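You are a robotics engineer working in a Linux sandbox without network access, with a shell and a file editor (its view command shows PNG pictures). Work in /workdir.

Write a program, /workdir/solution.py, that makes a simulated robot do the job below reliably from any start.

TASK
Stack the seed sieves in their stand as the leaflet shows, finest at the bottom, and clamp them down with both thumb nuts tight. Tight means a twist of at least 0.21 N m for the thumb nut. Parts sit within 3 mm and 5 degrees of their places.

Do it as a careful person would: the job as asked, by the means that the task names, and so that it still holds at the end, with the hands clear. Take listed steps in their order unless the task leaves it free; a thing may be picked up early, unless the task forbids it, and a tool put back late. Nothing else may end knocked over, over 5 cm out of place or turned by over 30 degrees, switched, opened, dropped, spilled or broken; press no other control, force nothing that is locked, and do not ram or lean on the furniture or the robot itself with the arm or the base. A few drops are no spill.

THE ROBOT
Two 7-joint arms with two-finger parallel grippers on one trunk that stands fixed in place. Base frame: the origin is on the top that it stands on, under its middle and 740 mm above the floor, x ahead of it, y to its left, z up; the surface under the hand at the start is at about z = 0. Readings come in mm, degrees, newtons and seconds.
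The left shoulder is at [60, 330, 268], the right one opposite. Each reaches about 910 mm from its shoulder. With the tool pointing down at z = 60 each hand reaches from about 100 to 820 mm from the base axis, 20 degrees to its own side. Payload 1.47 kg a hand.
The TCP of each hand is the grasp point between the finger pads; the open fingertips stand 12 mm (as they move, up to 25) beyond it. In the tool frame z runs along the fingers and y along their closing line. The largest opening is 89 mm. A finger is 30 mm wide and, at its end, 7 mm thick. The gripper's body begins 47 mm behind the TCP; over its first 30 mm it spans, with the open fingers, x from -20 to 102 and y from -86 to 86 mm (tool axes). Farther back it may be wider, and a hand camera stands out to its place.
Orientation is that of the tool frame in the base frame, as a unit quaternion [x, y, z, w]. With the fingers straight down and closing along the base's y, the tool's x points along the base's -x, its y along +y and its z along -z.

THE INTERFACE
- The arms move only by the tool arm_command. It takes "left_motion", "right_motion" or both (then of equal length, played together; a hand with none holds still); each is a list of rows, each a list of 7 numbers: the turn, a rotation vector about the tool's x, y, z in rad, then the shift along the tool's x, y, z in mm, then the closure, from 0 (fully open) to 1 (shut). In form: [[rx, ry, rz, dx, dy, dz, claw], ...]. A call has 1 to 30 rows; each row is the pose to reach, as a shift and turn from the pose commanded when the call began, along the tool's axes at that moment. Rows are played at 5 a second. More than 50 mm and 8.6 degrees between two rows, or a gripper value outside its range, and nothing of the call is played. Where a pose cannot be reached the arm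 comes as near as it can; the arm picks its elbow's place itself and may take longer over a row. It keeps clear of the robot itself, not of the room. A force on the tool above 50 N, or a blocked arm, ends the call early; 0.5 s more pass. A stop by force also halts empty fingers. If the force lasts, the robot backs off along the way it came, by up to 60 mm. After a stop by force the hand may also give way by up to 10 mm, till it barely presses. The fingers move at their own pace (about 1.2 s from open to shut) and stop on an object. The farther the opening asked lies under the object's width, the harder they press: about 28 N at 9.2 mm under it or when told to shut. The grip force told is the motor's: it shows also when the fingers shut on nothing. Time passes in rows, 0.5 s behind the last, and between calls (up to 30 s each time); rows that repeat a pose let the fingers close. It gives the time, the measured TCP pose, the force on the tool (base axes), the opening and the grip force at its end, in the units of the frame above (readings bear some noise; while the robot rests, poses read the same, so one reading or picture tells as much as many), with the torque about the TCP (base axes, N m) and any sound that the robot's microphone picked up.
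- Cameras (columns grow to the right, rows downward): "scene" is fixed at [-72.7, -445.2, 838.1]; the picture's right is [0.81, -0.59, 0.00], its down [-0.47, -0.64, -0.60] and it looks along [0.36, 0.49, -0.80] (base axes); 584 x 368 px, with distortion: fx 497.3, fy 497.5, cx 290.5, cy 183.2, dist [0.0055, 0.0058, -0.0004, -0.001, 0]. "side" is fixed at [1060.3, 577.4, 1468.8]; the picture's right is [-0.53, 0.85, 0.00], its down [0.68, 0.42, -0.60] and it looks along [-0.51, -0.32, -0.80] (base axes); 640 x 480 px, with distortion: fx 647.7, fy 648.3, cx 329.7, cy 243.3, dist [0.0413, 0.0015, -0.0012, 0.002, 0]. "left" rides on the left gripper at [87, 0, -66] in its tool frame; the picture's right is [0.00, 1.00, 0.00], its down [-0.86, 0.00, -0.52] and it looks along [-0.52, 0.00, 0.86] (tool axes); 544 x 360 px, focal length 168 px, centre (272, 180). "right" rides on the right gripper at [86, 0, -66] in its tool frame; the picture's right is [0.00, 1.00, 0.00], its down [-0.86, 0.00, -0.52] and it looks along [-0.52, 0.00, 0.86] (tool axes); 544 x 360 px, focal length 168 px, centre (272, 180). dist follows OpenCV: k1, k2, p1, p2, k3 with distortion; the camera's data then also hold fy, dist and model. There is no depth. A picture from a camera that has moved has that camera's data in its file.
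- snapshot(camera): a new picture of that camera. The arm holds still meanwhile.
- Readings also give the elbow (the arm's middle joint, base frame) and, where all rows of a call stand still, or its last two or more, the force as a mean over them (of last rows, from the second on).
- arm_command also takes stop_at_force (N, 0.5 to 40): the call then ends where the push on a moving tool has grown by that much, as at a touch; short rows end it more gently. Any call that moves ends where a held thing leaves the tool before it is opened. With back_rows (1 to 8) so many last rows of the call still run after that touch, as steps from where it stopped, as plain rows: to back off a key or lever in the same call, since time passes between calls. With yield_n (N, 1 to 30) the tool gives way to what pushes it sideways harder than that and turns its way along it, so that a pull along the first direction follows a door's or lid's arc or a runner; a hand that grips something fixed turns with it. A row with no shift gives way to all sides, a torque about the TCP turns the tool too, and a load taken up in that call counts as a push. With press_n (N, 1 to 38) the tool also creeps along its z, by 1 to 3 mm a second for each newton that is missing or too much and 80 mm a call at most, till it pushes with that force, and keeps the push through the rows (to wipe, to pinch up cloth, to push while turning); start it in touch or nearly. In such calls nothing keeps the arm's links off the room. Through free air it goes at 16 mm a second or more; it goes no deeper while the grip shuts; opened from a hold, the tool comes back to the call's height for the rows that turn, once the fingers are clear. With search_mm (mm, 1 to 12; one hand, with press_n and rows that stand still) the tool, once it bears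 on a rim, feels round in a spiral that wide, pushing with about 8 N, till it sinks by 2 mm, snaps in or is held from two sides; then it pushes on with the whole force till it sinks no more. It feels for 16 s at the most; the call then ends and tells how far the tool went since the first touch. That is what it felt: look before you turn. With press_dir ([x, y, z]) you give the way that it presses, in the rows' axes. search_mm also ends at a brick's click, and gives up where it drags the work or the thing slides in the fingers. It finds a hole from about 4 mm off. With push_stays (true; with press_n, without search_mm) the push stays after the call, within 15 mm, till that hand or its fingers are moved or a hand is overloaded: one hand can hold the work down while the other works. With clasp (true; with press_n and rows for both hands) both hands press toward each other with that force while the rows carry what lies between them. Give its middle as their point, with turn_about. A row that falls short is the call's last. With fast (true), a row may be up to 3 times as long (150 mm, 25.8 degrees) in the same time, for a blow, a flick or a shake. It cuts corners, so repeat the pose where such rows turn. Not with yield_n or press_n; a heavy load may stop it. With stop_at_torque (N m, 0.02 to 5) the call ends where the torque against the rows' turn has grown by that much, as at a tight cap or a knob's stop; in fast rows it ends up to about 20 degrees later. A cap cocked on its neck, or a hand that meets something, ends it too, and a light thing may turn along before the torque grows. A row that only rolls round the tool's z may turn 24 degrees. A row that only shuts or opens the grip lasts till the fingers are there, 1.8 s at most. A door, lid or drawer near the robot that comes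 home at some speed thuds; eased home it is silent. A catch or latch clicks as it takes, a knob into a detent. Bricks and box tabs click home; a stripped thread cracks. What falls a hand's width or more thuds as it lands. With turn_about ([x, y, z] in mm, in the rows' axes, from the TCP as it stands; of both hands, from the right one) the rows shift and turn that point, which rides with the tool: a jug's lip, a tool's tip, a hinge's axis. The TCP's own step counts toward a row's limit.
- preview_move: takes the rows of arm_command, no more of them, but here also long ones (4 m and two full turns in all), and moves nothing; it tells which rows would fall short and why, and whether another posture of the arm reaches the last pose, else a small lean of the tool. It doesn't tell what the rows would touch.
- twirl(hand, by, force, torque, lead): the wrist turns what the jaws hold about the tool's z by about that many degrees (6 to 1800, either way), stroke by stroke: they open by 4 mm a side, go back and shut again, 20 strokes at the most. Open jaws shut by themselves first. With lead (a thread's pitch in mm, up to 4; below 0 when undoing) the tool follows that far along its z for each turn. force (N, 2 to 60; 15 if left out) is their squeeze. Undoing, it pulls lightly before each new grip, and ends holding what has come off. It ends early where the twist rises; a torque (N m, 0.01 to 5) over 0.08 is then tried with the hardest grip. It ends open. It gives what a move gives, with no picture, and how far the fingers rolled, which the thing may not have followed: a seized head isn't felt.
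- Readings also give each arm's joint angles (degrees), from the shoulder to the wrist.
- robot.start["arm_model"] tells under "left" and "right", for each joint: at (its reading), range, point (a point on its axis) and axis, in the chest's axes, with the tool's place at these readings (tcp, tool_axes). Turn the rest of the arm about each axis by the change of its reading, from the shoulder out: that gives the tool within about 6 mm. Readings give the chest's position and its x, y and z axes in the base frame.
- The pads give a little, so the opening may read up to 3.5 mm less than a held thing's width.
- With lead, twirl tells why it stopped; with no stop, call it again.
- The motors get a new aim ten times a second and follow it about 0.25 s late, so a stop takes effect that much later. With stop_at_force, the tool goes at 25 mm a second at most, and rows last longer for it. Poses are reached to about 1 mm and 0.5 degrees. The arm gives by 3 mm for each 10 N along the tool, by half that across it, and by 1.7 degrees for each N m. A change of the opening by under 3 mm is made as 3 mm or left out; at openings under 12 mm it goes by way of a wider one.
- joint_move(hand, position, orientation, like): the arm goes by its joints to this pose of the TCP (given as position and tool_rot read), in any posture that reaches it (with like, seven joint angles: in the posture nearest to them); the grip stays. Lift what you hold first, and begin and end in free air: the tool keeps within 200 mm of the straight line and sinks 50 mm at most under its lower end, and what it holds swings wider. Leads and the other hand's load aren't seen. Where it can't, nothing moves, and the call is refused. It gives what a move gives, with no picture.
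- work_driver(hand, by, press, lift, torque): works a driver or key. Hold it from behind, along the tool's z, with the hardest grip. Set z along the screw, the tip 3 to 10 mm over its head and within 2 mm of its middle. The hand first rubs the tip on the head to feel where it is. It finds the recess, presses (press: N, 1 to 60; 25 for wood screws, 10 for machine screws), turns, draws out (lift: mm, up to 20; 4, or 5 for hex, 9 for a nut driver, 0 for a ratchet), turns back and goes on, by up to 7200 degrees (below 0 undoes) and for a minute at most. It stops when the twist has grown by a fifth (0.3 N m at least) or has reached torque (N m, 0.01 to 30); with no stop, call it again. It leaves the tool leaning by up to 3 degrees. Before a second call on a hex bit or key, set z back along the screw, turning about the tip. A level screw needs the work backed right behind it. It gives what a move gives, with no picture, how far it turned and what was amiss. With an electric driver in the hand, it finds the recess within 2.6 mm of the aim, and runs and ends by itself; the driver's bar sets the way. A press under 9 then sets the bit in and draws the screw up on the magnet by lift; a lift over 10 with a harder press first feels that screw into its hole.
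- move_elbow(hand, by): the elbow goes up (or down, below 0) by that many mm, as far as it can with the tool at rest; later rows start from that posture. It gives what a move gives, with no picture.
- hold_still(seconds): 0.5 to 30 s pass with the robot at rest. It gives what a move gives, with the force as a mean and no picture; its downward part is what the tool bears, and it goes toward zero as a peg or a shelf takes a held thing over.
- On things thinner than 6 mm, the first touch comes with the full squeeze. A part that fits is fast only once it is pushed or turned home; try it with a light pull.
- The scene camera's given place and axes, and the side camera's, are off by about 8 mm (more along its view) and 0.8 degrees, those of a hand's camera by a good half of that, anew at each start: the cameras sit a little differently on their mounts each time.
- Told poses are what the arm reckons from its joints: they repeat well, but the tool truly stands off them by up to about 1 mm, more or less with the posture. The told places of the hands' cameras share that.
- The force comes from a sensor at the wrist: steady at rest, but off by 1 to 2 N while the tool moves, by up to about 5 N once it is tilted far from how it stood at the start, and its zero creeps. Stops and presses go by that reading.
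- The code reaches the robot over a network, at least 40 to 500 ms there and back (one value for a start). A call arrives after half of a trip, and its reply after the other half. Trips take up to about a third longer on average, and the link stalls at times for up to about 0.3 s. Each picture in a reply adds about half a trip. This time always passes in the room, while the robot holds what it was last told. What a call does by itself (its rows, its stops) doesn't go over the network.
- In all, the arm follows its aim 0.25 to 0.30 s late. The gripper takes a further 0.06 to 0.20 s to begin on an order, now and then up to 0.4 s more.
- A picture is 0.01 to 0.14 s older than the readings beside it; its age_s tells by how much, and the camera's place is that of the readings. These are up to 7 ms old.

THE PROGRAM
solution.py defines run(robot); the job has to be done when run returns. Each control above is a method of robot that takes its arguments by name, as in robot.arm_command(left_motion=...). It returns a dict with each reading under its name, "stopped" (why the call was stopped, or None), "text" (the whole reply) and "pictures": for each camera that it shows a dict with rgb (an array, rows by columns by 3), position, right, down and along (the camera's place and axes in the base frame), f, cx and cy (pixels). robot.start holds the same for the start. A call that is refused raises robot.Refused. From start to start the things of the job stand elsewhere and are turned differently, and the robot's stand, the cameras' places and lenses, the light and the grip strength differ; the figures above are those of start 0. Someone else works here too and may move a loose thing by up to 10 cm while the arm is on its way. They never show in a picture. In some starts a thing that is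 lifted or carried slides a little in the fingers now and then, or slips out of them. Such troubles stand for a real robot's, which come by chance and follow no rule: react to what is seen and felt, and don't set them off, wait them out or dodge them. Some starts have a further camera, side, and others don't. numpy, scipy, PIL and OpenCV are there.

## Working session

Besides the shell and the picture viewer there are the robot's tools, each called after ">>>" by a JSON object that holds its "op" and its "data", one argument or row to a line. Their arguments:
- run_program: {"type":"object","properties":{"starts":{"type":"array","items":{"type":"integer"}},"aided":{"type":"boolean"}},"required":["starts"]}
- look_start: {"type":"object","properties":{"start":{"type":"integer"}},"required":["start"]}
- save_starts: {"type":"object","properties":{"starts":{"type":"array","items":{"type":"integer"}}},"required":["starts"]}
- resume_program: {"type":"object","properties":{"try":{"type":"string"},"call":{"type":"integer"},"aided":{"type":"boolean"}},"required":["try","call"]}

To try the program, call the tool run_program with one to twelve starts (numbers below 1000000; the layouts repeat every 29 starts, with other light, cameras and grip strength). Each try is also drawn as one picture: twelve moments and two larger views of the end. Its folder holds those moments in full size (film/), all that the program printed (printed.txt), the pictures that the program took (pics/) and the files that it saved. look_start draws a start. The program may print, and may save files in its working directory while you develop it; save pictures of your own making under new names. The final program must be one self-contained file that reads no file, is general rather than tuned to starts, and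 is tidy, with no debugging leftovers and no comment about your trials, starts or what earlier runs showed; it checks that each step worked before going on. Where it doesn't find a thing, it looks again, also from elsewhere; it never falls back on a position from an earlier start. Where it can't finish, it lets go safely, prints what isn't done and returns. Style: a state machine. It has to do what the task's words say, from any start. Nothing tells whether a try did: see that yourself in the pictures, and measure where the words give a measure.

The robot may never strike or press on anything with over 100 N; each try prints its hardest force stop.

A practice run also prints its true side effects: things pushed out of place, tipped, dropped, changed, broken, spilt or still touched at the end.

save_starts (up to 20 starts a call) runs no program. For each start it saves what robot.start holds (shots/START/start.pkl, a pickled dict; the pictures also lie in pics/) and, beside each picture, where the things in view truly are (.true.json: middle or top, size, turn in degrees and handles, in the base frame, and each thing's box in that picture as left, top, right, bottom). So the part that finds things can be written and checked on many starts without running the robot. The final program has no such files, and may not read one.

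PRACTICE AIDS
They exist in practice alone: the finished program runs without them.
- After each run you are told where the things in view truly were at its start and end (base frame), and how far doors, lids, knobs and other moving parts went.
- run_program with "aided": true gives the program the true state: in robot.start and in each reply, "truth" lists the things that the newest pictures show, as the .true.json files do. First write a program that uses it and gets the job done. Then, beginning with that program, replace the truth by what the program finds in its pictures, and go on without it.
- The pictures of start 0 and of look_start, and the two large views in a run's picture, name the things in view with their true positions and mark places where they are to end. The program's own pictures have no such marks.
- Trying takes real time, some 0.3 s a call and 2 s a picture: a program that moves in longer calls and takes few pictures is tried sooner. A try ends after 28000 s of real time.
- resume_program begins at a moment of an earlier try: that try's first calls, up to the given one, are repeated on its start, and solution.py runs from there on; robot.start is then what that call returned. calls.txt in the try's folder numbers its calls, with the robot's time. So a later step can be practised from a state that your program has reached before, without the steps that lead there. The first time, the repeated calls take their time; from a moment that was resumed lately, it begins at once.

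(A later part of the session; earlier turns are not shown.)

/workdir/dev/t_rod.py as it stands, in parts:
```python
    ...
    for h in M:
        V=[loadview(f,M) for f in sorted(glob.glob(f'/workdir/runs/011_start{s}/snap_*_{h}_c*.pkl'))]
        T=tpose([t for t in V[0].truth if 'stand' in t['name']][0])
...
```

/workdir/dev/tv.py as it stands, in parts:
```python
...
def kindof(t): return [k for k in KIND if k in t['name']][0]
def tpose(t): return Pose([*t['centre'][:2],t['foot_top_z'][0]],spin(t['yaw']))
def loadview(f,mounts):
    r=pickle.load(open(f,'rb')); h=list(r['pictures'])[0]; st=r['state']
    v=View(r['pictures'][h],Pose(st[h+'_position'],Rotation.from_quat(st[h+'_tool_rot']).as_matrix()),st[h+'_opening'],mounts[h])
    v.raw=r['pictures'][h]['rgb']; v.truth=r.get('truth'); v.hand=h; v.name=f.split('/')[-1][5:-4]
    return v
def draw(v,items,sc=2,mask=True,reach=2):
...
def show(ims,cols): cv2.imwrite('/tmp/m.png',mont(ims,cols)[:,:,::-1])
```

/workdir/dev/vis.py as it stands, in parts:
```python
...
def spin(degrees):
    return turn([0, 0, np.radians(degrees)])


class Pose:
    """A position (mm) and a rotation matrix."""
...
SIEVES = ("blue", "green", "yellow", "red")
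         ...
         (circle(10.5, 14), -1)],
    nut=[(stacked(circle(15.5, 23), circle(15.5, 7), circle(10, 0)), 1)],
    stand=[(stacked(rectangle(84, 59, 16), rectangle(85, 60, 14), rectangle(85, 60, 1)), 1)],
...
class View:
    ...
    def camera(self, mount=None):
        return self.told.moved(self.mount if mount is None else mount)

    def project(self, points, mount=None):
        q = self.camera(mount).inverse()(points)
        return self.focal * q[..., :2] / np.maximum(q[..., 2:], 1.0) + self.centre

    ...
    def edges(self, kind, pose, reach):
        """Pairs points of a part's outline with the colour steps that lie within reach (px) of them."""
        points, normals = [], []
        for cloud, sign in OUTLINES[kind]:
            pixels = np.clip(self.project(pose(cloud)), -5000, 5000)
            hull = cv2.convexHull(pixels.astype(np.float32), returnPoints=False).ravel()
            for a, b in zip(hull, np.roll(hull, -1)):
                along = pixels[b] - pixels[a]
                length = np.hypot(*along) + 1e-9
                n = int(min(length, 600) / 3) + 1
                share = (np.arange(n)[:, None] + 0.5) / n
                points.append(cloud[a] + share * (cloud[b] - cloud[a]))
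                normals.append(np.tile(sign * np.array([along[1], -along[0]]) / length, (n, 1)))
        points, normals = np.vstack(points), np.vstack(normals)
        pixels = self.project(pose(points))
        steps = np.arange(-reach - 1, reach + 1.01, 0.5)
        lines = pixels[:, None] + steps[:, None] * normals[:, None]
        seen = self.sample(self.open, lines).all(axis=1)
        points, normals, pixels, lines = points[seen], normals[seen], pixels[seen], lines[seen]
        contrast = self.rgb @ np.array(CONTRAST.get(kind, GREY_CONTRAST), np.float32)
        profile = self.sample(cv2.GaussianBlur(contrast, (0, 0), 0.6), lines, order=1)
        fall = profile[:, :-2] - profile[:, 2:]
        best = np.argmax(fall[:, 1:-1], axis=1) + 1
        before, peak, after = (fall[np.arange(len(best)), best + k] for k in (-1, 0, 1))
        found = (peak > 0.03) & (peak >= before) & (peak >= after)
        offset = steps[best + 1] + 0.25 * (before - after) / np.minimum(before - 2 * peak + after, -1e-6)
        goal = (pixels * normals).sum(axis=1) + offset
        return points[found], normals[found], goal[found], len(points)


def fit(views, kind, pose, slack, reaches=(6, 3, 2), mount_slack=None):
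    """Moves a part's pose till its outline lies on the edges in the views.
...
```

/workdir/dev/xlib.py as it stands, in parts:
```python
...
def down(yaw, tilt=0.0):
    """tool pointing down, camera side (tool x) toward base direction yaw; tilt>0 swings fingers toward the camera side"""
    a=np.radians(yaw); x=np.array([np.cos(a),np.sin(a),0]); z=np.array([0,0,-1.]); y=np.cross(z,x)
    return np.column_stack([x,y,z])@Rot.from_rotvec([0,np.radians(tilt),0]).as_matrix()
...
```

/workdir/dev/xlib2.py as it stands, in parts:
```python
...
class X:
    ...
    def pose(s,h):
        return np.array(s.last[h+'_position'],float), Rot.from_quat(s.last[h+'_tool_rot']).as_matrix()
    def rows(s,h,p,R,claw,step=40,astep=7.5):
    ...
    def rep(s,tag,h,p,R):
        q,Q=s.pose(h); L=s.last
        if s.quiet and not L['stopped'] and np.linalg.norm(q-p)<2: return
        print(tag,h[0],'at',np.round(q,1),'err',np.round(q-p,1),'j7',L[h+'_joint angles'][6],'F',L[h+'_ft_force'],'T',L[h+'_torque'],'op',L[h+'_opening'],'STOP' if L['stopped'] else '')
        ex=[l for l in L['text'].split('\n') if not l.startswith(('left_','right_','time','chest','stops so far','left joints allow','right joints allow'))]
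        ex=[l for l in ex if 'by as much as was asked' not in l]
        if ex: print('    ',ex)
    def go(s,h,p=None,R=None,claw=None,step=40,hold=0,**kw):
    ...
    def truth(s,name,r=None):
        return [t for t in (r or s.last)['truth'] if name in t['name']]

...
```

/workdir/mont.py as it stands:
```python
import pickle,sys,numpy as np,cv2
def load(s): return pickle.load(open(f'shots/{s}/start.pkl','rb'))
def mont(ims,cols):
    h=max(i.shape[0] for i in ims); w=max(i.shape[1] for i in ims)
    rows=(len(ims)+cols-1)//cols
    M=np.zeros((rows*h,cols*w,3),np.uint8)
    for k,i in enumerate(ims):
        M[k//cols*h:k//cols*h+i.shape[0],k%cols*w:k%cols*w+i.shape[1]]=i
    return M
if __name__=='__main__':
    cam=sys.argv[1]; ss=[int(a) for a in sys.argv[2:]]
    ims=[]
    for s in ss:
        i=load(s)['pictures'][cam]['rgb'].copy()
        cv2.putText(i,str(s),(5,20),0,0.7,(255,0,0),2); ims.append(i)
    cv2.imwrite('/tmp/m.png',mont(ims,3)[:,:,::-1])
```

View /tmp/m.png

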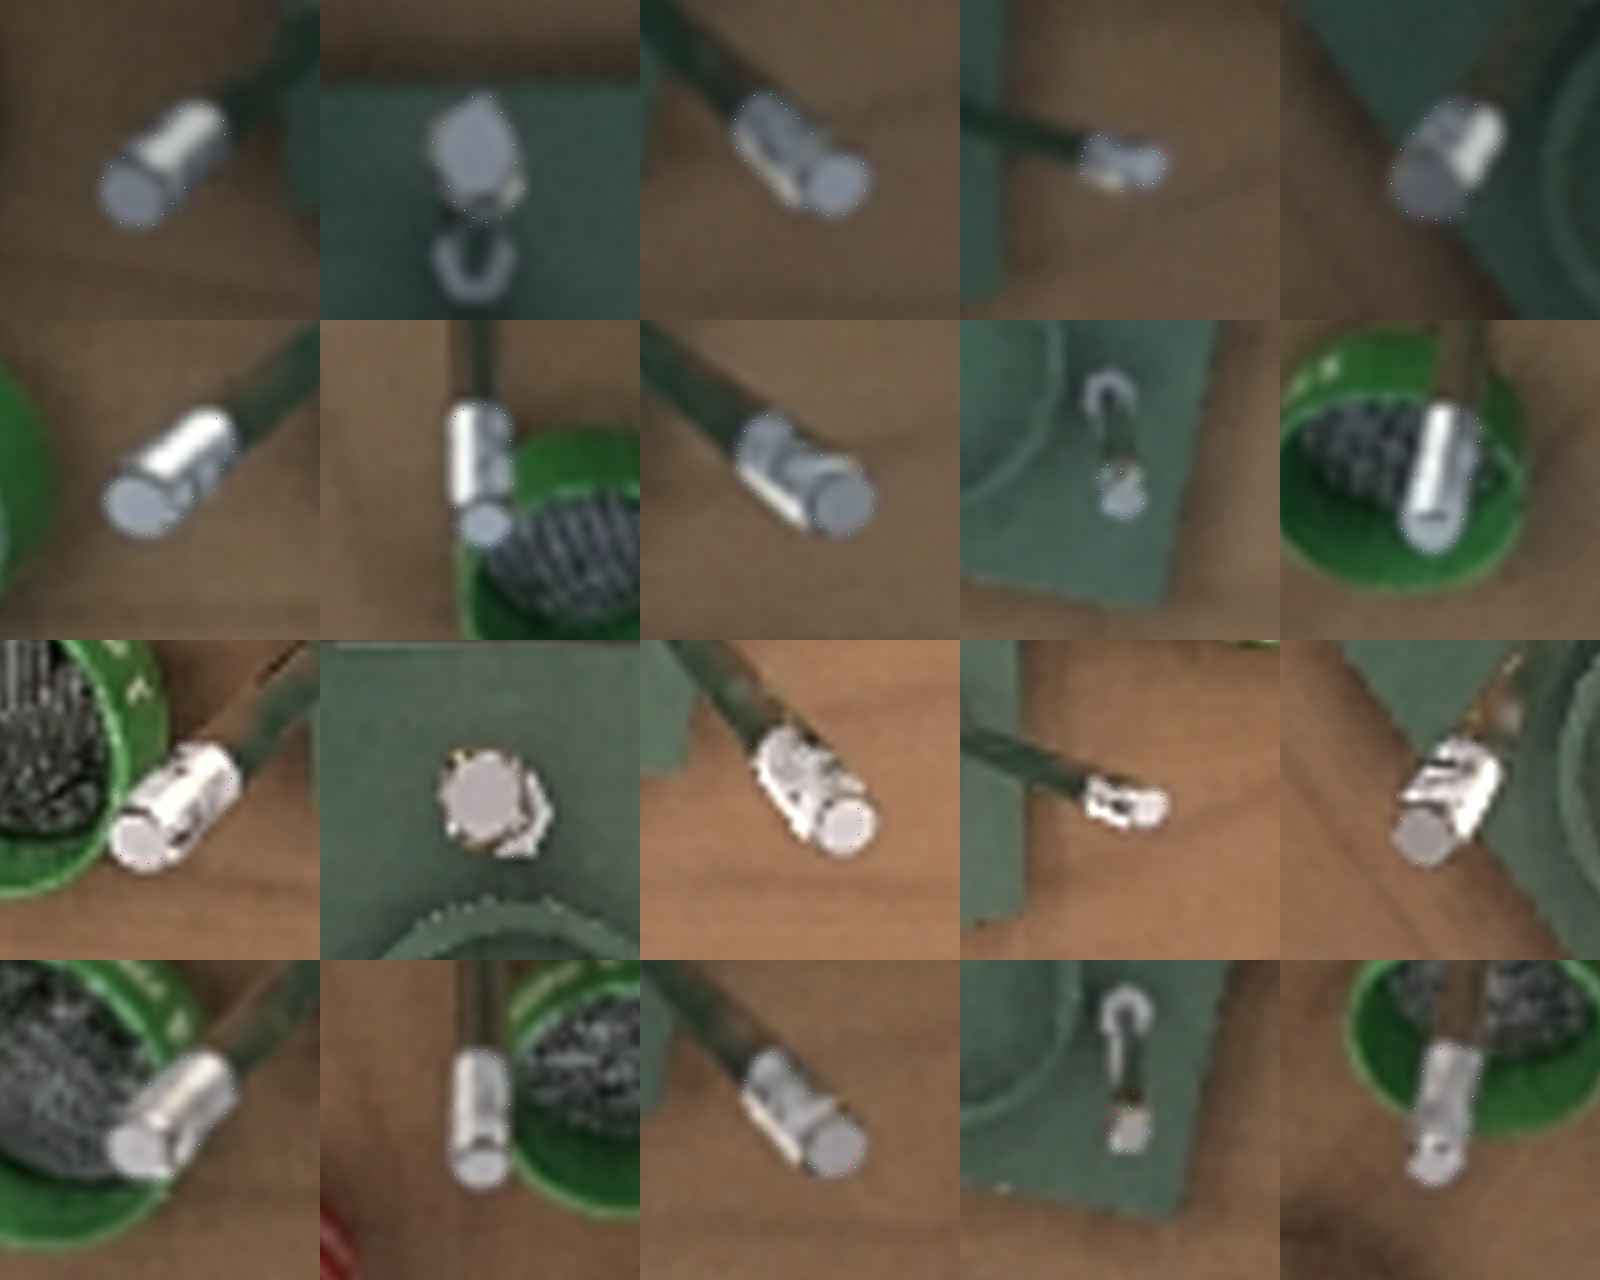

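```bash
cd /workdir/dev && cat >> vis.py <<'E'


# ---------------------------------------------------------------- finding things on the bench

CELL = 3.0
GRID_X, GRID_Y = np.meshgrid(np.arange(-60, 760, CELL), np.arange(-600, 600, CELL), indexing="ij")
ROBOT_FEET = [((60, 330), 63), ((60, -330), 63), ((0, 0), 50)]


def band(inner, outer):
    return lambda x, y: (np.hypot(x, y) >= inner) & (np.hypot(x, y) <= outer)


def frame(a, b, inner, outer):
    return lambda x, y: np.abs(np.maximum(np.abs(x) - a, np.abs(y) - b) - (inner + outer) / 2) <= (outer - inner) / 2


# Each thing from above: the height of its top, then the regions with the colour due and its weight.
PATTERNS = {kind: (32, [(band(31, 38), kind, 1.0), (band(48, 58), "wood", 0.5), (band(0, 0), "wood", 0)][:2])
            for kind in SIEVES}
PATTERNS.update(
    pan=(36, [(band(0, 36), "grey", 1.0), (band(44, 54), "wood", 1.0), (band(0, 9), "light", 0.1)]),
    lid=(10, [(band(22, 36), "light", 1.0), (band(44, 54), "wood", 1.0), (band(0, 9), "dark", 0.5)]),
    bar=(14, [(frame(72, 16, -9, -2), "light", 1.0), (frame(72, 16, 5, 13), "wood", 1.0)]),
    nut=(17, [(band(0, 13), "dark", 1.0), (band(24, 32), "wood", 1.0)]),
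    stand=(16, [(frame(85, 60, -16, -3), "stand", 1.0), (frame(85, 60, 6, 16), "wood", 0.7)]),
)


def candidates(views, kind, count=4):
    """The places on the bench that look most like a thing, as (score, pose), best first."""
    height, regions = PATTERNS[kind]
    cells = np.stack([GRID_X, GRID_Y, np.full_like(GRID_X, height)], axis=-1)
    seen = np.zeros(GRID_X.shape, np.float32)
    sums = {colour: np.zeros_like(seen) for _, colour, _ in regions}
    for view in views:
        rays = cells - view.camera().p
        steepness = (rays[..., 2] ** 2 / (rays ** 2).sum(axis=-1)).astype(np.float32)
        pixels = view.project(cells).astype(np.float32)
        weight = cv2.remap(view.open, pixels, None, cv2.INTER_NEAREST) * steepness ** 2 * (steepness > 0.25)
        seen += weight
        for colour in sums:
            sums[colour] += weight * cv2.remap(view.shows[colour].astype(np.float32), pixels, None, cv2.INTER_LINEAR)
    shares = {colour: np.where(seen > 0, total / np.maximum(seen, 1e-6), 0.3) for colour, total in sums.items()}

    u, v = np.meshgrid(*[np.arange(-40, 41) * CELL] * 2, indexing="ij")
    yaws = np.arange(0, 180, 6) if kind in ("bar", "stand") else np.zeros(1)
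    scores = np.zeros((len(yaws),) + seen.shape, np.float32)
    for score, yaw in zip(scores, np.radians(yaws)):
        x, y = u * np.cos(yaw) + v * np.sin(yaw), v * np.cos(yaw) - u * np.sin(yaw)
        for region, colour, weight in regions:
            kernel = region(x, y).astype(np.float32)
            score += weight * cv2.filter2D(shares[colour], -1, kernel / kernel.sum())
    best = scores.max(axis=0) / sum(weight for _, _, weight in regions)
    for (x, y), radius in ROBOT_FEET:
        best[np.hypot(GRID_X - x, GRID_Y - y) < radius + 12] = 0

    found = []
    for _ in range(count):
        i, j = np.unravel_index(np.argmax(best), best.shape)
        found.append((float(best[i, j]), Pose([GRID_X[i, j], GRID_Y[i, j], 0], spin(yaws[scores[:, i, j].argmax()]))))
        best[np.hypot(GRID_X - GRID_X[i, j], GRID_Y - GRID_Y[i, j]) < (30 if kind == "nut" else 50)] = 0
    return found
E
cat > t_find.py <<'E'
from tv import *
for s in (1,2,3,5,8,9,11,12,13):
    M={'left':np.zeros(6),'right':np.zeros(6)}
    V=[loadview(f,M) for f in sorted(glob.glob(f'/workdir/runs/011_start{s}/snap_*_[AB].pkl'))]
    TT={}
    for v in V:
        for t in v.truth: TT[(kindof(t),tuple(t['centre']))]=t
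    out=f'{s}:'; t0=time.time()
    for k in PATTERNS:
        C=candidates(V,k); n=2 if k=='nut' else 1
        T=[tpose(t) for (kk,_),t in TT.items() if kk==k]
        out+=f' {k}'
        for sc,P in C[:n]:
            e=min(np.linalg.norm((P.p-t.p)[:2]) for t in T); out+=f' {sc:.2f}/{e:.0f}'
        out+=f' ({C[n][0]:.2f})'
    print(out,f'{time.time()-t0:.1f}s')
E
python3 t_find.py
```

```text
1: blue 0.88/11 (0.38) green 0.71/9 (0.37) yellow 0.88/12 (0.46) red 0.82/7 (0.41) pan 0.98/6 (0.82) lid 0.91/10 (0.62) bar 0.99/8 (0.76) nut 0.99/6 0.99/10 (0.64) stand 0.96/12 (0.71) 1.0s
2: blue 0.84/3 (0.37) green 0.77/14 (0.39) yellow 0.84/5 (0.45) red 0.84/12 (0.41) pan 0.98/13 (0.84) lid 0.93/9 (0.65) bar 0.93/3 (0.74) nut 0.99/12 0.99/6 (0.57) stand 0.98/9 (0.71) 1.0s
3: blue 0.87/5 (0.38) green 0.72/10 (0.36) yellow 0.86/8 (0.47) red 0.90/5 (0.44) pan 1.00/6 (0.91) lid 0.94/4 (0.66) bar 0.99/4 (0.77) nut 0.98/6 0.94/6 (0.54) stand 0.98/8 (0.71) 1.0s
5: blue 0.81/6 (0.39) green 0.76/4 (0.37) yellow 0.71/1 (0.39) red 0.85/2 (0.46) pan 0.97/2 (0.91) lid 0.95/2 (0.60) bar 0.97/1 (0.75) nut 1.00/2 0.99/4 (0.61) stand 0.97/2 (0.68) 1.0s
8: blue 0.88/2 (0.39) green 0.74/7 (0.39) yellow 0.78/5 (0.41) red 0.88/4 (0.42) pan 0.99/3 (0.87) lid 0.97/3 (0.65) bar 0.98/4 (0.77) nut 0.99/2 0.99/2 (0.58) stand 0.96/3 (0.68) 1.0s
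9: blue 0.86/6 (0.39) green 0.78/5 (0.38) yellow 0.81/11 (0.42) red 0.83/2 (0.44) pan 0.98/8 (0.90) lid 0.93/1 (0.63) bar 0.89/2 (0.71) nut 0.98/1 0.97/3 (0.70) stand 0.94/3 (0.66) 1.0s
11: blue 0.88/1 (0.38) green 0.78/5 (0.37) yellow 0.84/1 (0.42) red 0.86/2 (0.41) pan 0.97/3 (0.94) lid 0.87/6 (0.61) bar 0.92/3 (0.74) nut 0.99/8 0.97/7 (0.66) stand 0.96/2 (0.70) 1.0s
12: blue 0.91/1 (0.39) green 0.78/5 (0.36) yellow 0.83/4 (0.44) red 0.95/4 (0.43) pan 0.99/4 (0.91) lid 0.94/4 (0.62) bar 0.96/1 (0.75) nut 0.98/4 0.97/4 (0.57) stand 0.98/1 (0.71) 1.0s
13: blue 0.86/3 (0.39) green 0.80/7 (0.40) yellow 0.73/0 (0.42) red 0.89/7 (0.41) pan 0.98/3 (0.85) lid 0.86/2 (0.59) bar 0.89/2 (0.75) nut 0.97/1 0.95/1 (0.73) stand 0.96/2 (0.67) 1.0s
```

```bash
cd /workdir/dev && cat > t_shape.py <<'E'
from tv import *
import vis
from collections import defaultdict
res=defaultdict(list)
for s in (1,2,3,5,8,9,11,12,13):
    M={'left':np.zeros(6),'right':np.zeros(6)}
    for h in M:
        V=[loadview(f,M) for f in sorted(glob.glob(f'/workdir/runs/011_start{s}/snap_*_{h}_c*.pkl'))]
        T=tpose([t for t in V[0].truth if 'stand' in t['name']][0])
        P,q=fit(V,'stand',T,[20,20,0,0,0,10],(10,6,3,2,2),[5,5,5,.5,.5,.5])
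        # per-view, per-side residual in mm
        for v in V:
            L,N,G,_=v.edges('stand',P,2); m=(v.project(P(L))*N).sum(1)-G
            for nm,sel in(('top',L[:,2]>15),('mid',(L[:,2]>13)&(L[:,2]<15)),('bot',L[:,2]<2)):
                if sel.sum()>5: res['stand '+v.name[-2:]+nm].append([np.median(m[sel]),sel.sum()])
        TT={}
        for v in V:
            for t in v.truth: TT[(kindof(t),tuple(t['centre']))]=t
        for (k,_),t in TT.items():
            if k in('stand','leaflet'): continue
            Q0=tpose(t)
            if np.linalg.norm(Q0.p-T.p)>260: continue
            Q,q=fit(V,k,Q0,[5,5,5,0,0,3*(k=='bar')],(3,2,2))
            res[k].append([*(Q.p-Q0.p-(P.p-T.p)),q,np.median(fit.miss),np.median(np.abs(fit.miss))])
for k,r in sorted(res.items()):
    r=np.array(r); print(k,len(r),'mean',r.mean(0),'sd',r.std(0))
E
python3 t_shape.py
```

```text
bar 18 mean [ 0.25  0.01 -0.11  0.98 -0.32  0.33] sd [0.54 1.06 0.5  0.04 0.12 0.1 ]
blue 6 mean [ 1.05 -1.26  2.35  0.98 -0.15  0.26] sd [0.6  0.47 0.88 0.02 0.08 0.08]
green 18 mean [-0.29  0.12  0.51  0.94 -0.09  0.23] sd [0.7  0.55 0.54 0.04 0.05 0.04]
lid 18 mean [ 0.3  -0.09  0.08  0.97 -0.13  0.19] sd [1.05 0.88 0.78 0.03 0.07 0.06]
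nut 8 mean [ 0.66 -0.4  -2.02  0.45  0.56  0.85] sd [1.14 2.33 1.7  0.11 0.36 0.27]
pan 2 mean [ 1.    2.48  2.78  0.97 -0.31  0.33] sd [1.34 0.38 2.02 0.02 0.09 0.07]
red 18 mean [ 0.22  0.35  0.42  0.94 -0.02  0.24] sd [0.89 0.73 0.76 0.03 0.06 0.05]
stand c1mid 18 mean [ -0.04 112.89] sd [0.04 2.02]
stand c2mid 18 mean [ -0.07 117.33] sd [0.04 2.03]
stand c3mid 18 mean [ -0.05 114.  ] sd [0.06 2.03]
stand c4mid 18 mean [-0.03 86.72] sd [0.05 1.94]
stand c5mid 18 mean [ -0.04 100.72] sd [0.03 8.62]
stand c5top 4 mean [-0.12 18.5 ] sd [0.06 0.5 ]
stand c6mid 18 mean [  0.   106.83] sd [0.02 3.82]
stand c6top 18 mean [ 0.07 69.  ] sd [0.06 2.03]
yellow 18 mean [ 0.19  0.32 -1.45  0.8   0.19  0.51] sd [1.25 1.07 1.37 0.07 0.11 0.08]
```

```bash
cd /workdir/dev && cat > t_close.py <<'E'
from tv import *
ims=[]
M={'left':np.zeros(6),'right':np.zeros(6)}
for run in('009_start4','007_start0'):
  for f in sorted(glob.glob(f'/workdir/runs/{run}/snap_*_look.pkl')+glob.glob(f'/workdir/runs/{run}/snap_*_held.pkl')):
    k=f.split('_')[-2]
    r=pickle.load(open(f,'rb'))
    if 'state' not in r: continue
    v=loadview(f,M)
    t=min([t for t in v.truth if kindof(t)==k],key=lambda t:np.linalg.norm(np.array(t['centre'])-v.tool.p))
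    P,q=fit([v],k,tpose(t),[8,8,8,0,0,3*(k=='bar')],(10,6,3,2,2))
    print(v.name,v.hand,v.tool.R.T@(P.p-tpose(t).p),f'q {q:.2f} bias {np.median(fit.miss):.2f} med {np.median(np.abs(fit.miss)):.2f}')
    sc=6 if k=='nut' else 2 if k=='bar' else 3
    c=(v.project(P([0,0,15]))*sc).round().astype(int); im=draw(v,[(k,P)],sc,False)
    im=cv2.copyMakeBorder(im,230,230,230,230,0); ims.append(im[c[1]:c[1]+460,c[0]:c[0]+460])
show(ims[:20],5)
E
python3 t_close.py
```

```text
001_pan_look right [ 1.07 -2.38  2.74] q 0.96 bias -0.02 med 0.10
002_pan_held right [-1.24 -2.54  4.68] q 0.96 bias -0.03 med 0.17
006_blue_look left [ 1.14 -3.85  3.38] q 1.00 bias -0.01 med 0.07
007_blue_held left [ 1.26 -2.88  4.13] q 1.00 bias -0.02 med 0.07
011_green_look right [ 1.2  -2.35  3.42] q 0.97 bias 0.00 med 0.17
012_green_held right [ 1.16 -2.27  3.81] q 0.97 bias 0.00 med 0.12
016_yellow_look left [ 0.55 -2.5   4.44] q 0.76 bias -0.01 med 0.43
017_yellow_held left [ 0.6  -2.9   3.61] q 0.78 bias 0.06 med 0.43
021_red_look right [ 0.55 -2.36  3.38] q 0.97 bias -0.00 med 0.13
022_red_held right [ 0.78 -2.44  3.86] q 0.96 bias -0.02 med 0.11
026_lid_look left [ 1.42 -3.41  4.4 ] q 1.00 bias -0.03 med 0.14
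027_lid_held left [ 1.47 -3.03  4.59] q 1.00 bias -0.03 med 0.20
031_bar_look left [ 0.91 -3.02  4.55] q 1.00 bias -0.10 med 0.14
032_bar_held left [ 0.8  -3.08  4.41] q 1.00 bias -0.02 med 0.12
036_nut_look right [-1.44 -1.74  8.08] q 0.85 bias 0.01 med 0.43
037_nut_held right [-3.25 -0.66  9.81] q 0.89 bias 0.02 med 0.14
043_nut_look left [-0.03 -3.53  6.83] q 0.83 bias 0.05 med 0.26
044_nut_held left [-3.55 -3.17 10.16] q 0.79 bias 0.06 med 0.13
001_pan_look right [ 3.41 -2.09 -3.68] q 0.99 bias -0.01 med 0.08
002_pan_held right [ 3.84 -2.09 -3.24] q 0.93 bias -0.02 med 0.16
007_blue_look left [4.36 0.32 3.17] q 1.00 bias -0.02 med 0.07
008_blue_held left [4.35 0.41 3.6 ] q 0.97 bias -0.01 med 0.08
013_green_look right [ 4.14 -2.02 -2.84] q 0.96 bias -0.01 med 0.11
014_green_held right [ 4.03 -2.06 -2.28] q 0.95 bias -0.01 med 0.17
019_yellow_look left [4.51 1.68 3.64] q 0.91 bias 0.02 med 0.33
020_yellow_held left [4.56 0.99 3.45] q 0.97 bias 0.00 med 0.17
025_red_look right [ 3.48 -2.82 -2.86] q 0.99 bias -0.01 med 0.11
026_red_held right [ 3.93 -2.72 -2.43] q 1.00 bias 0.00 med 0.12
```

View /tmp/m.png

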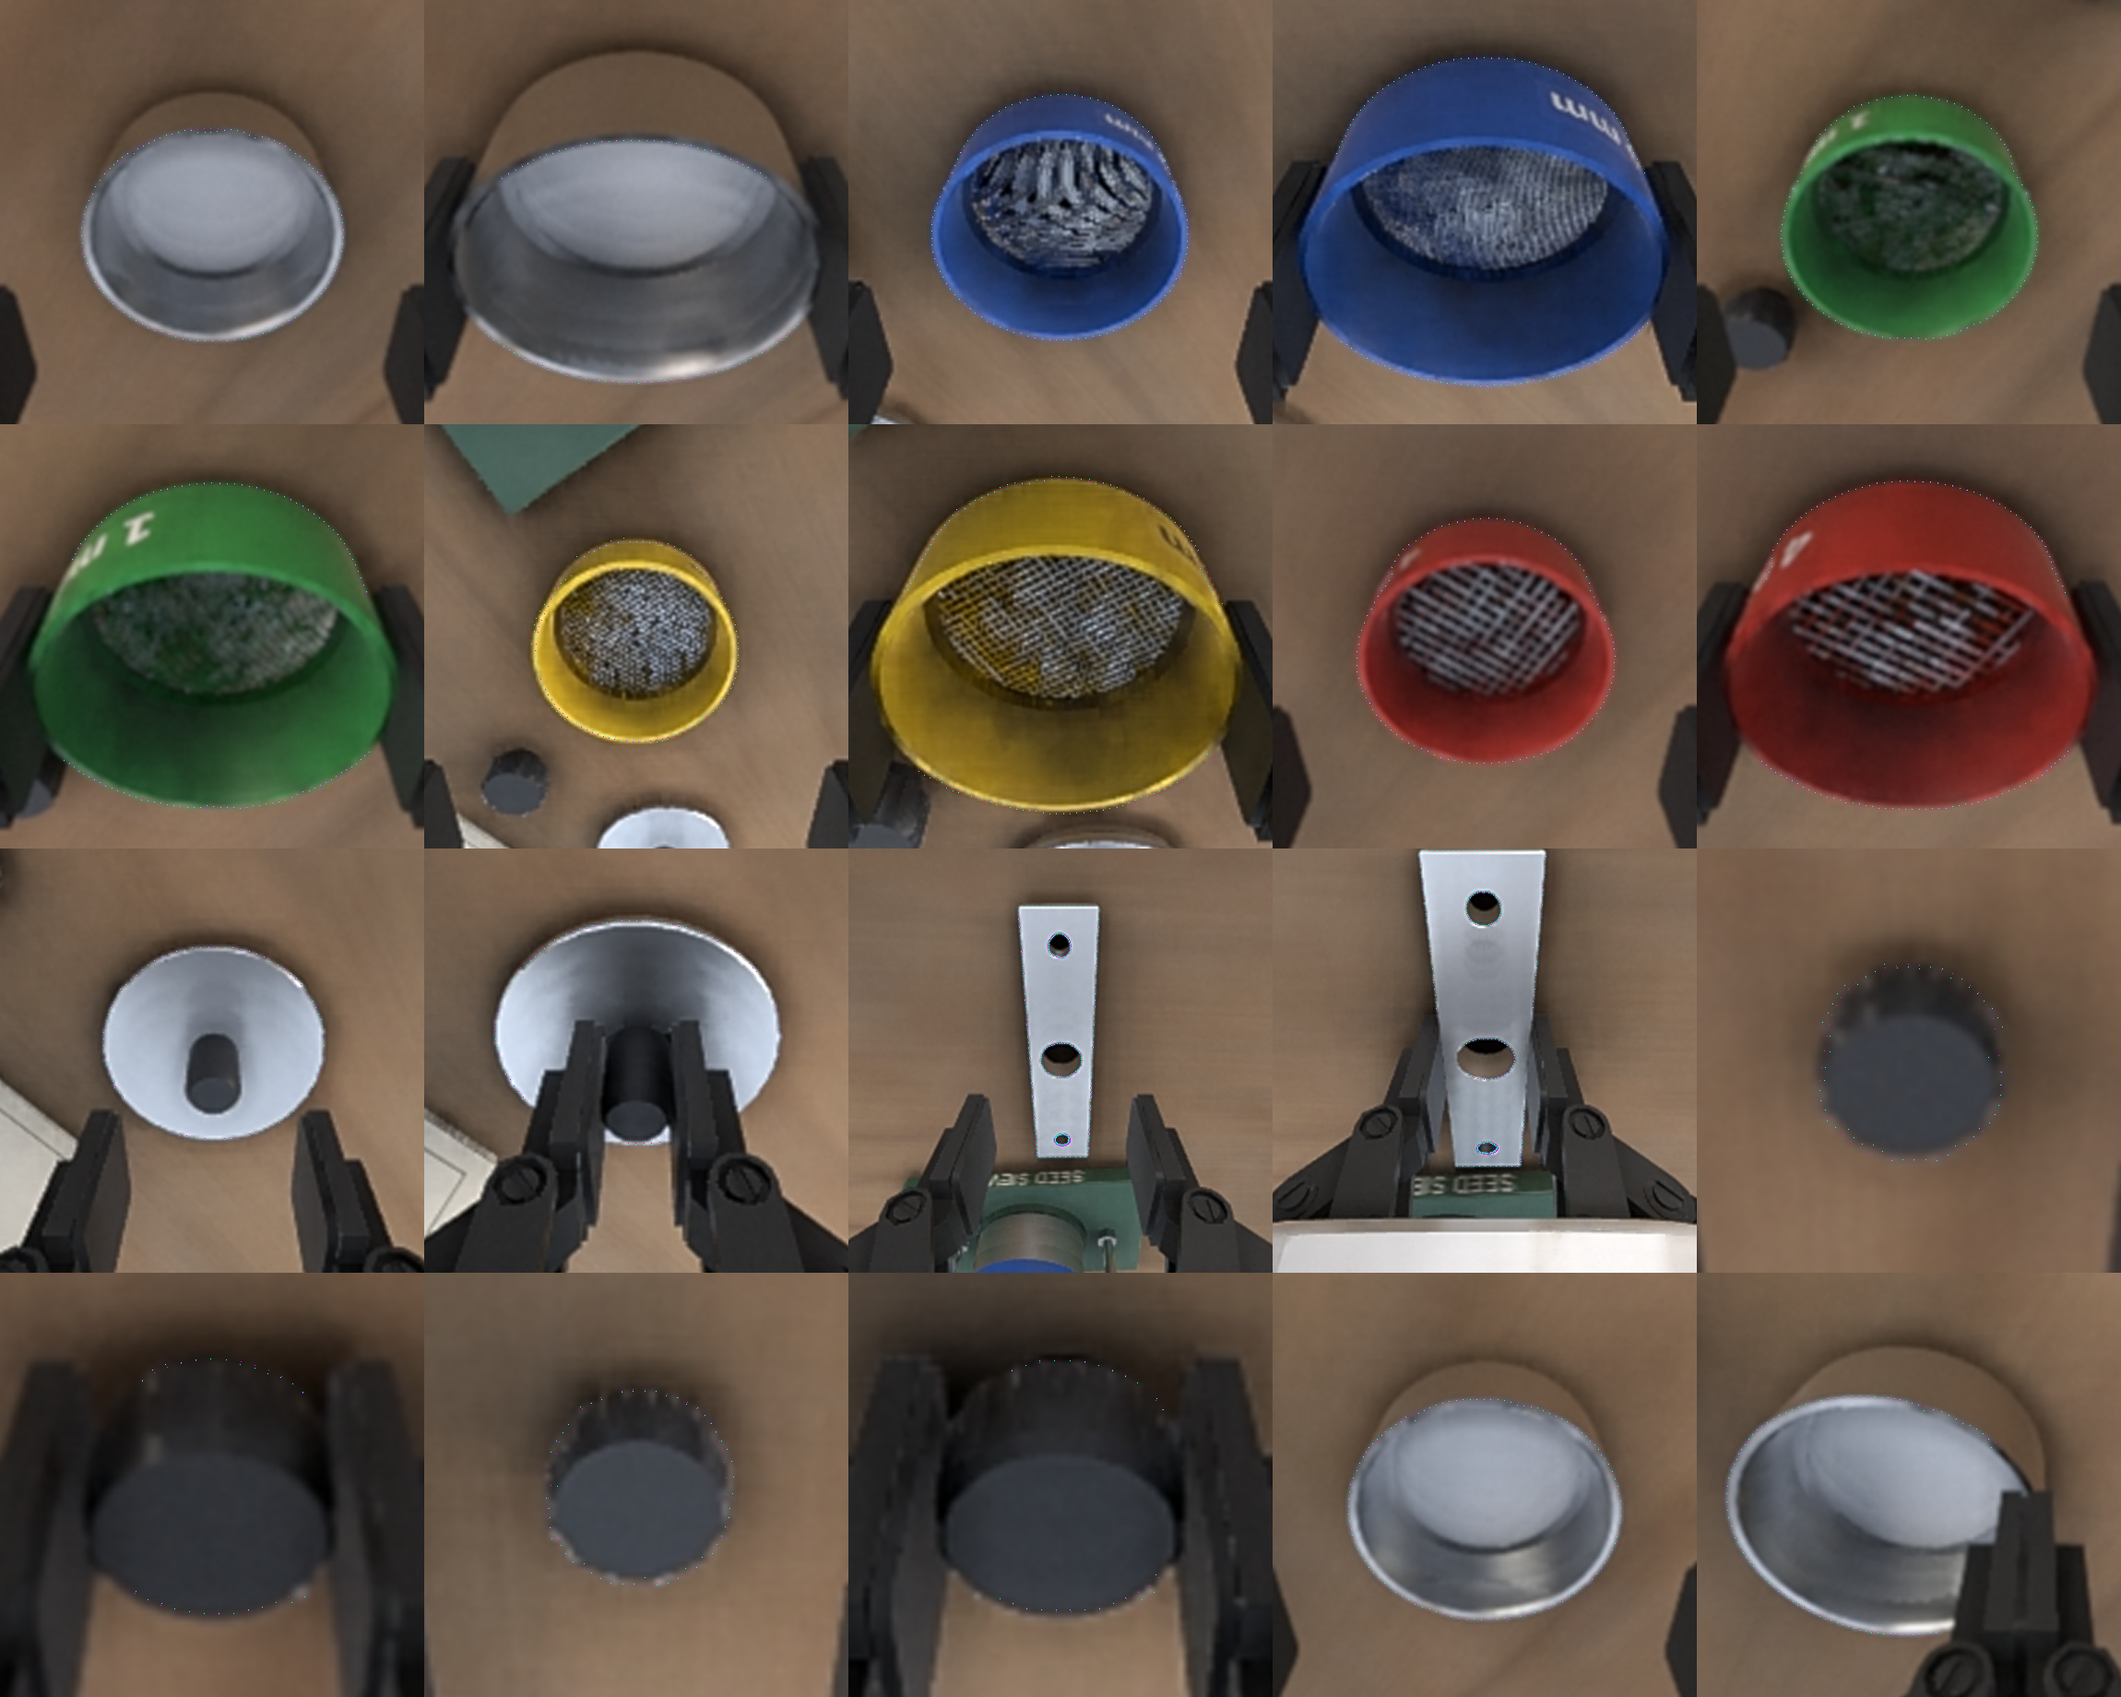

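```bash
cd /workdir/dev && sed -i 's/nut=\[(stacked(circle(15.5, 23), circle(15.5, 7), circle(10, 0)), 1)\],/nut=[(circle(15.2, 23), 1)],/; s/cv2.GaussianBlur(contrast, (0, 0), 0.6)/cv2.GaussianBlur(contrast, (0, 0), 0.9)/' vis.py && python3 t_close.py | grep -E "nut|yellow|pan|lid|bar" && python3 t_shape.py | grep -v stand
cd /workdir && python3 - <<'E'
import sys,json; sys.path.insert(0,'.')
from leaf import truth
L=[]
for s in range(29):
    L+= [(s,t['name'],t['centre'][0],t['centre'][1],t['yaw']) for t in truth(s)]
json.dump(L,open('dev/layouts.json','w'))
E
cat > solution.py <<'E'
import sys,json; sys.path.insert(0,'/workdir/dev')
from xlib2 import *
SG={'left':1,'right':-1}
def pol(h,p): return np.degrees(np.arctan2(SG[h]*p[1]-330,p[0]-60)),np.hypot(p[0]-60,SG[h]*p[1]-330)
def pose(h,az,r,z,rel,tilt=0):
    a=np.radians(az); return np.array([60+r*np.cos(a),SG[h]*(330+r*np.sin(a)),z]),down(SG[h]*(az-rel),tilt)
def rows(x,h,path):
    p0,R0=x.pose(h); return [[*map(float,Rot.from_matrix(R0.T@R).as_rotvec()),*map(float,R0.T@(p-p0)),0.] for p,R in path]
def run(robot):
    x=X(robot); L=json.load(open('/workdir/dev/layouts.json'))
    def jm(h,q,like):
        p,R=pose(h,*q); x.last=robot.joint_move(hand=h,position=p.tolist(),orientation=Rot.from_matrix(R).as_quat().tolist(),like=like); x.cmd[h]=x.pose(h)
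        print(h,q,x.last[h+'_joint angles'],x.last[h+'_elbow'])
    def line(a,b,n): return [np.array(a)+(np.array(b)-np.array(a))*k/n for k in range(1,n+1)]
    def mv(h,a,b):
        x.last=robot.arm_command(**{h+'_motion':rows(x,h,[pose(h,*q) for q in line(a,b,20)])}); x.cmd[h]=x.pose(h)
        print(h,b,x.last[h+'_position'],x.last[h+'_joint angles'],x.last[h+'_elbow'],x.last['stopped'])
    home=(0,330,350,90)
    for h in SG:
        x.go(h,[*x.pose(h)[0][:2],350]); jm(h,home,[0,-40,0,135,0,85,-90])
    for park in[(30,400,400,90),(45,400,520,90)]:
      for near,far in(('right','left'),('left','right')):
        mv(near,home,park); ok=[]
        for s,n,px,py,yw in L:
            az,r=pol(near,(px,py))
            if r<200:
                az2,r2=pol(far,(px,py)); res=''
                for rel in(-120,-60,0,60,120):
                    q=(az2,r2,270,rel)
                    t=robot.preview_move(**{far+'_motion':rows(x,far,[pose(far,*w) for w in line(home,q,10)+line(q,(az2,r2,28,rel),3)])})['text']
                    res+='+' if 'every row is in reach' in t else '-'
                    if rel==0: t0=t
                print(far[0],s,n[:6],px,py,int(r),int(r2),res,t0[:260].replace('\n',' ') if '+' not in res else '')
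        mv(near,park,home)
E
```

```text
001_pan_look right [ 1.1  -2.38  2.55] q 0.98 bias 0.01 med 0.10
002_pan_held right [-1.03 -2.55  4.53] q 0.93 bias -0.02 med 0.14
016_yellow_look left [ 0.65 -2.95  4.11] q 0.88 bias 0.05 med 0.26
017_yellow_held left [ 0.53 -3.2   3.88] q 0.86 bias 0.01 med 0.33
026_lid_look left [ 1.5  -3.41  4.27] q 1.00 bias -0.02 med 0.15
027_lid_held left [ 1.61 -3.05  4.61] q 0.95 bias -0.04 med 0.22
031_bar_look left [ 1.02 -3.    4.35] q 1.00 bias -0.13 med 0.15
032_bar_held left [ 0.82 -3.06  4.34] q 1.00 bias -0.06 med 0.13
036_nut_look right [-3.05 -1.86  9.77] q 0.96 bias 0.15 med 0.29
037_nut_held right [-4.82 -0.92 10.59] q 0.48 bias 0.08 med 0.28
043_nut_look left [-2.44 -3.75  9.26] q 0.92 bias 0.08 med 0.26
044_nut_held left [-7.41 -3.37 12.62] q 0.89 bias 0.06 med 0.28
001_pan_look right [ 3.46 -2.08 -3.85] q 1.00 bias -0.01 med 0.09
002_pan_held right [ 3.85 -2.12 -3.3 ] q 0.93 bias -0.03 med 0.16
019_yellow_look left [4.56 1.48 3.63] q 0.99 bias 0.01 med 0.22
020_yellow_held left [4.55 1.   3.59] q 0.99 bias -0.00 med 0.14
bar 18 mean [ 0.28 -0.01 -0.05  0.98 -0.33  0.34] sd [0.53 1.08 0.51 0.04 0.09 0.08]
blue 6 mean [ 1.06 -1.23  2.46  0.97 -0.15  0.28] sd [0.62 0.52 0.95 0.02 0.08 0.07]
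green 18 mean [-0.31  0.11  0.53  0.94 -0.1   0.24] sd [0.74 0.55 0.54 0.04 0.05 0.04]
lid 18 mean [ 0.31 -0.11  0.17  0.97 -0.15  0.2 ] sd [1.09 0.91 0.81 0.03 0.07 0.06]
nut 8 mean [-0.37 -0.04 -1.24  0.81  0.38  0.44] sd [1.23 0.74 0.62 0.08 0.12 0.09]
pan 2 mean [ 1.15  2.68  3.1   0.92 -0.38  0.39] sd [1.33 0.33 2.02 0.01 0.09 0.07]
red 18 mean [ 0.27  0.45  0.67  0.95 -0.04  0.22] sd [0.92 0.74 0.76 0.03 0.06 0.04]
yellow 18 mean [ 0.02  0.09 -0.81  0.89  0.03  0.35] sd [1.05 0.89 0.94 0.05 0.1  0.04]
```

>>> {"op": "run_program", "data": {
  "starts": [0],
  "aided": true
}}

```text
start 0: the program ran to its end; ended at 65 s after 382 calls; force stops 0; side effects: none; picture: runs/012_start0/film.png
truly, at the start (base frame, mm): catch pan middle [223.0, -302.0, 18.0], turned 163.0 degrees; blue seed sieve middle [220.0, 357.0, 18.0], turned -31.0 degrees; green seed sieve middle [411.0, -99.0, 18.0], turned -44.0 degrees; yellow seed sieve middle [446.0, 312.0, 18.0], turned 69.0 degrees; red seed sieve middle [272.0, -130.0, 18.0], turned -56.0 degrees; sieve lid middle [143.0, 189.0, 18.0], turned 20.0 degrees; clamp bar middle [381.0, 50.0, 7.0], turned -84.0 degrees; thumb nut middle [55.0, -126.0, 12.0], turned 141.0 degrees; thumb nut middle [359.0, 356.0, 12.0], turned -163.0 degrees; seed sieve leaflet middle [604.0, 22.0, 133.0], turned -94.0 degrees; sieve stand middle [270.0, 50.0, 100.0], turned -90.0 degrees
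truly, at the end (base frame, mm): catch pan middle [223.0, -302.0, 18.0], turned 163.0 degrees; blue seed sieve middle [220.0, 357.0, 18.0], turned -31.0 degrees; green seed sieve middle [411.0, -99.0, 18.0], turned -44.0 degrees; yellow seed sieve middle [446.0, 312.0, 18.0], turned 69.0 degrees; red seed sieve middle [272.0, -130.0, 18.0], turned -56.0 degrees; sieve lid middle [143.0, 189.0, 18.0], turned 20.0 degrees; clamp bar middle [381.0, 50.0, 7.0], turned -84.0 degrees; thumb nut middle [55.0, -126.0, 12.0], turned 141.0 degrees; thumb nut middle [359.0, 356.0, 12.0], turned -163.0 degrees
.0 390.0 174 738 ----- right hand would fall short: row 9, 10, 11, 12, 13 (row 9: the arm is stretched; short by 64.0 mm and 0.0 degrees; no clear posture reaches the last pose from here; it does with the tool turned by [15.0, -3.0, 0.0] degrees about the base axes)
r 13 clamp  145.0 205.0 151 541 ----- right hand would fall short: row 10, 11, 12, 13 (row 10: the arm would meet the other arm; short by 49.0 mm and 0.0 degrees; no clear posture reaches the last pose from here; it does with the tool turned by [2.0, 15.0, 0.0] degrees about the base axes)
r 18 blue s 193.0 386.0 144 728 ----- right hand would fall short: row 9, 10, 11, 12, 13 (row 9: the arm is stretched; short by 41.0 mm and 0.0 degrees; no clear posture reaches the last pose from here; it does with the tool turned by [25.0, 17.0, 0.0] degrees about the base axes)
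r 18 sieve  155.0 216.0 148 554 ----- right hand would fall short: row 10, 11, 12, 13 (row 10: the arm would meet the other arm; short by 51.0 mm and 0.0 degrees; no clear posture reaches the last pose from here; it does with the tool turned by [3.0, 15.0, 0.0] degrees about the base axes)
r 19 sieve  103.0 179.0 157 510 ----- right hand would fall short: row 10, 11, 12, 13 (row 10: the arm would meet the other arm; short by 46.0 mm and 0.0 degrees; no clear posture reaches the last pose from here; it does with the tool turned by [1.0, 15.0, 0.0] degrees about the base axes)
r 21 blue s 148.0 173.0 179 510 ----- right hand would fall short: row 10, 11, 12 (row 10: the arm would meet the other arm; short by 12.0 mm and 0.0 degrees; another posture of the arm reaches the last pose)
r 22 blue s 165.0 179.0 183 519 -+--+ 
r 24 clamp  100.0 203.0 133 534 ----- right hand would fall short: row 10, 11, 12, 13 (row 10: the arm would meet the other arm; short by 70.0 mm and 0.0 degrees; no clear posture reaches the last pose from here; it does with the tool turned by [23.0, 20.0, 0.0] degrees about the base axes)
r 25 blue s 200.0 264.0 154 610 ++--- 
r 26 blue s 250.0 335.0 190 691 ----- right hand would fall short: row 10 (row 10: the arm is stretched; short by 35.0 mm and 1.0 degrees; another posture of the arm reaches the last pose)
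r 28 blue s 233.0 356.0 174 707 ----- right hand would fall short: row 10, 11 (row 10: the arm is stretched; short by 87.0 mm and 1.0 degrees; another posture of the arm reaches the last pose)
left (0, 330, 350, 90) [389.7, 329.2, 351.7] [8.5, -28.7, -6.3, 123.3, -2.9, 85.3, -86.6] [-32.9, 349.8, 550.1] None
```

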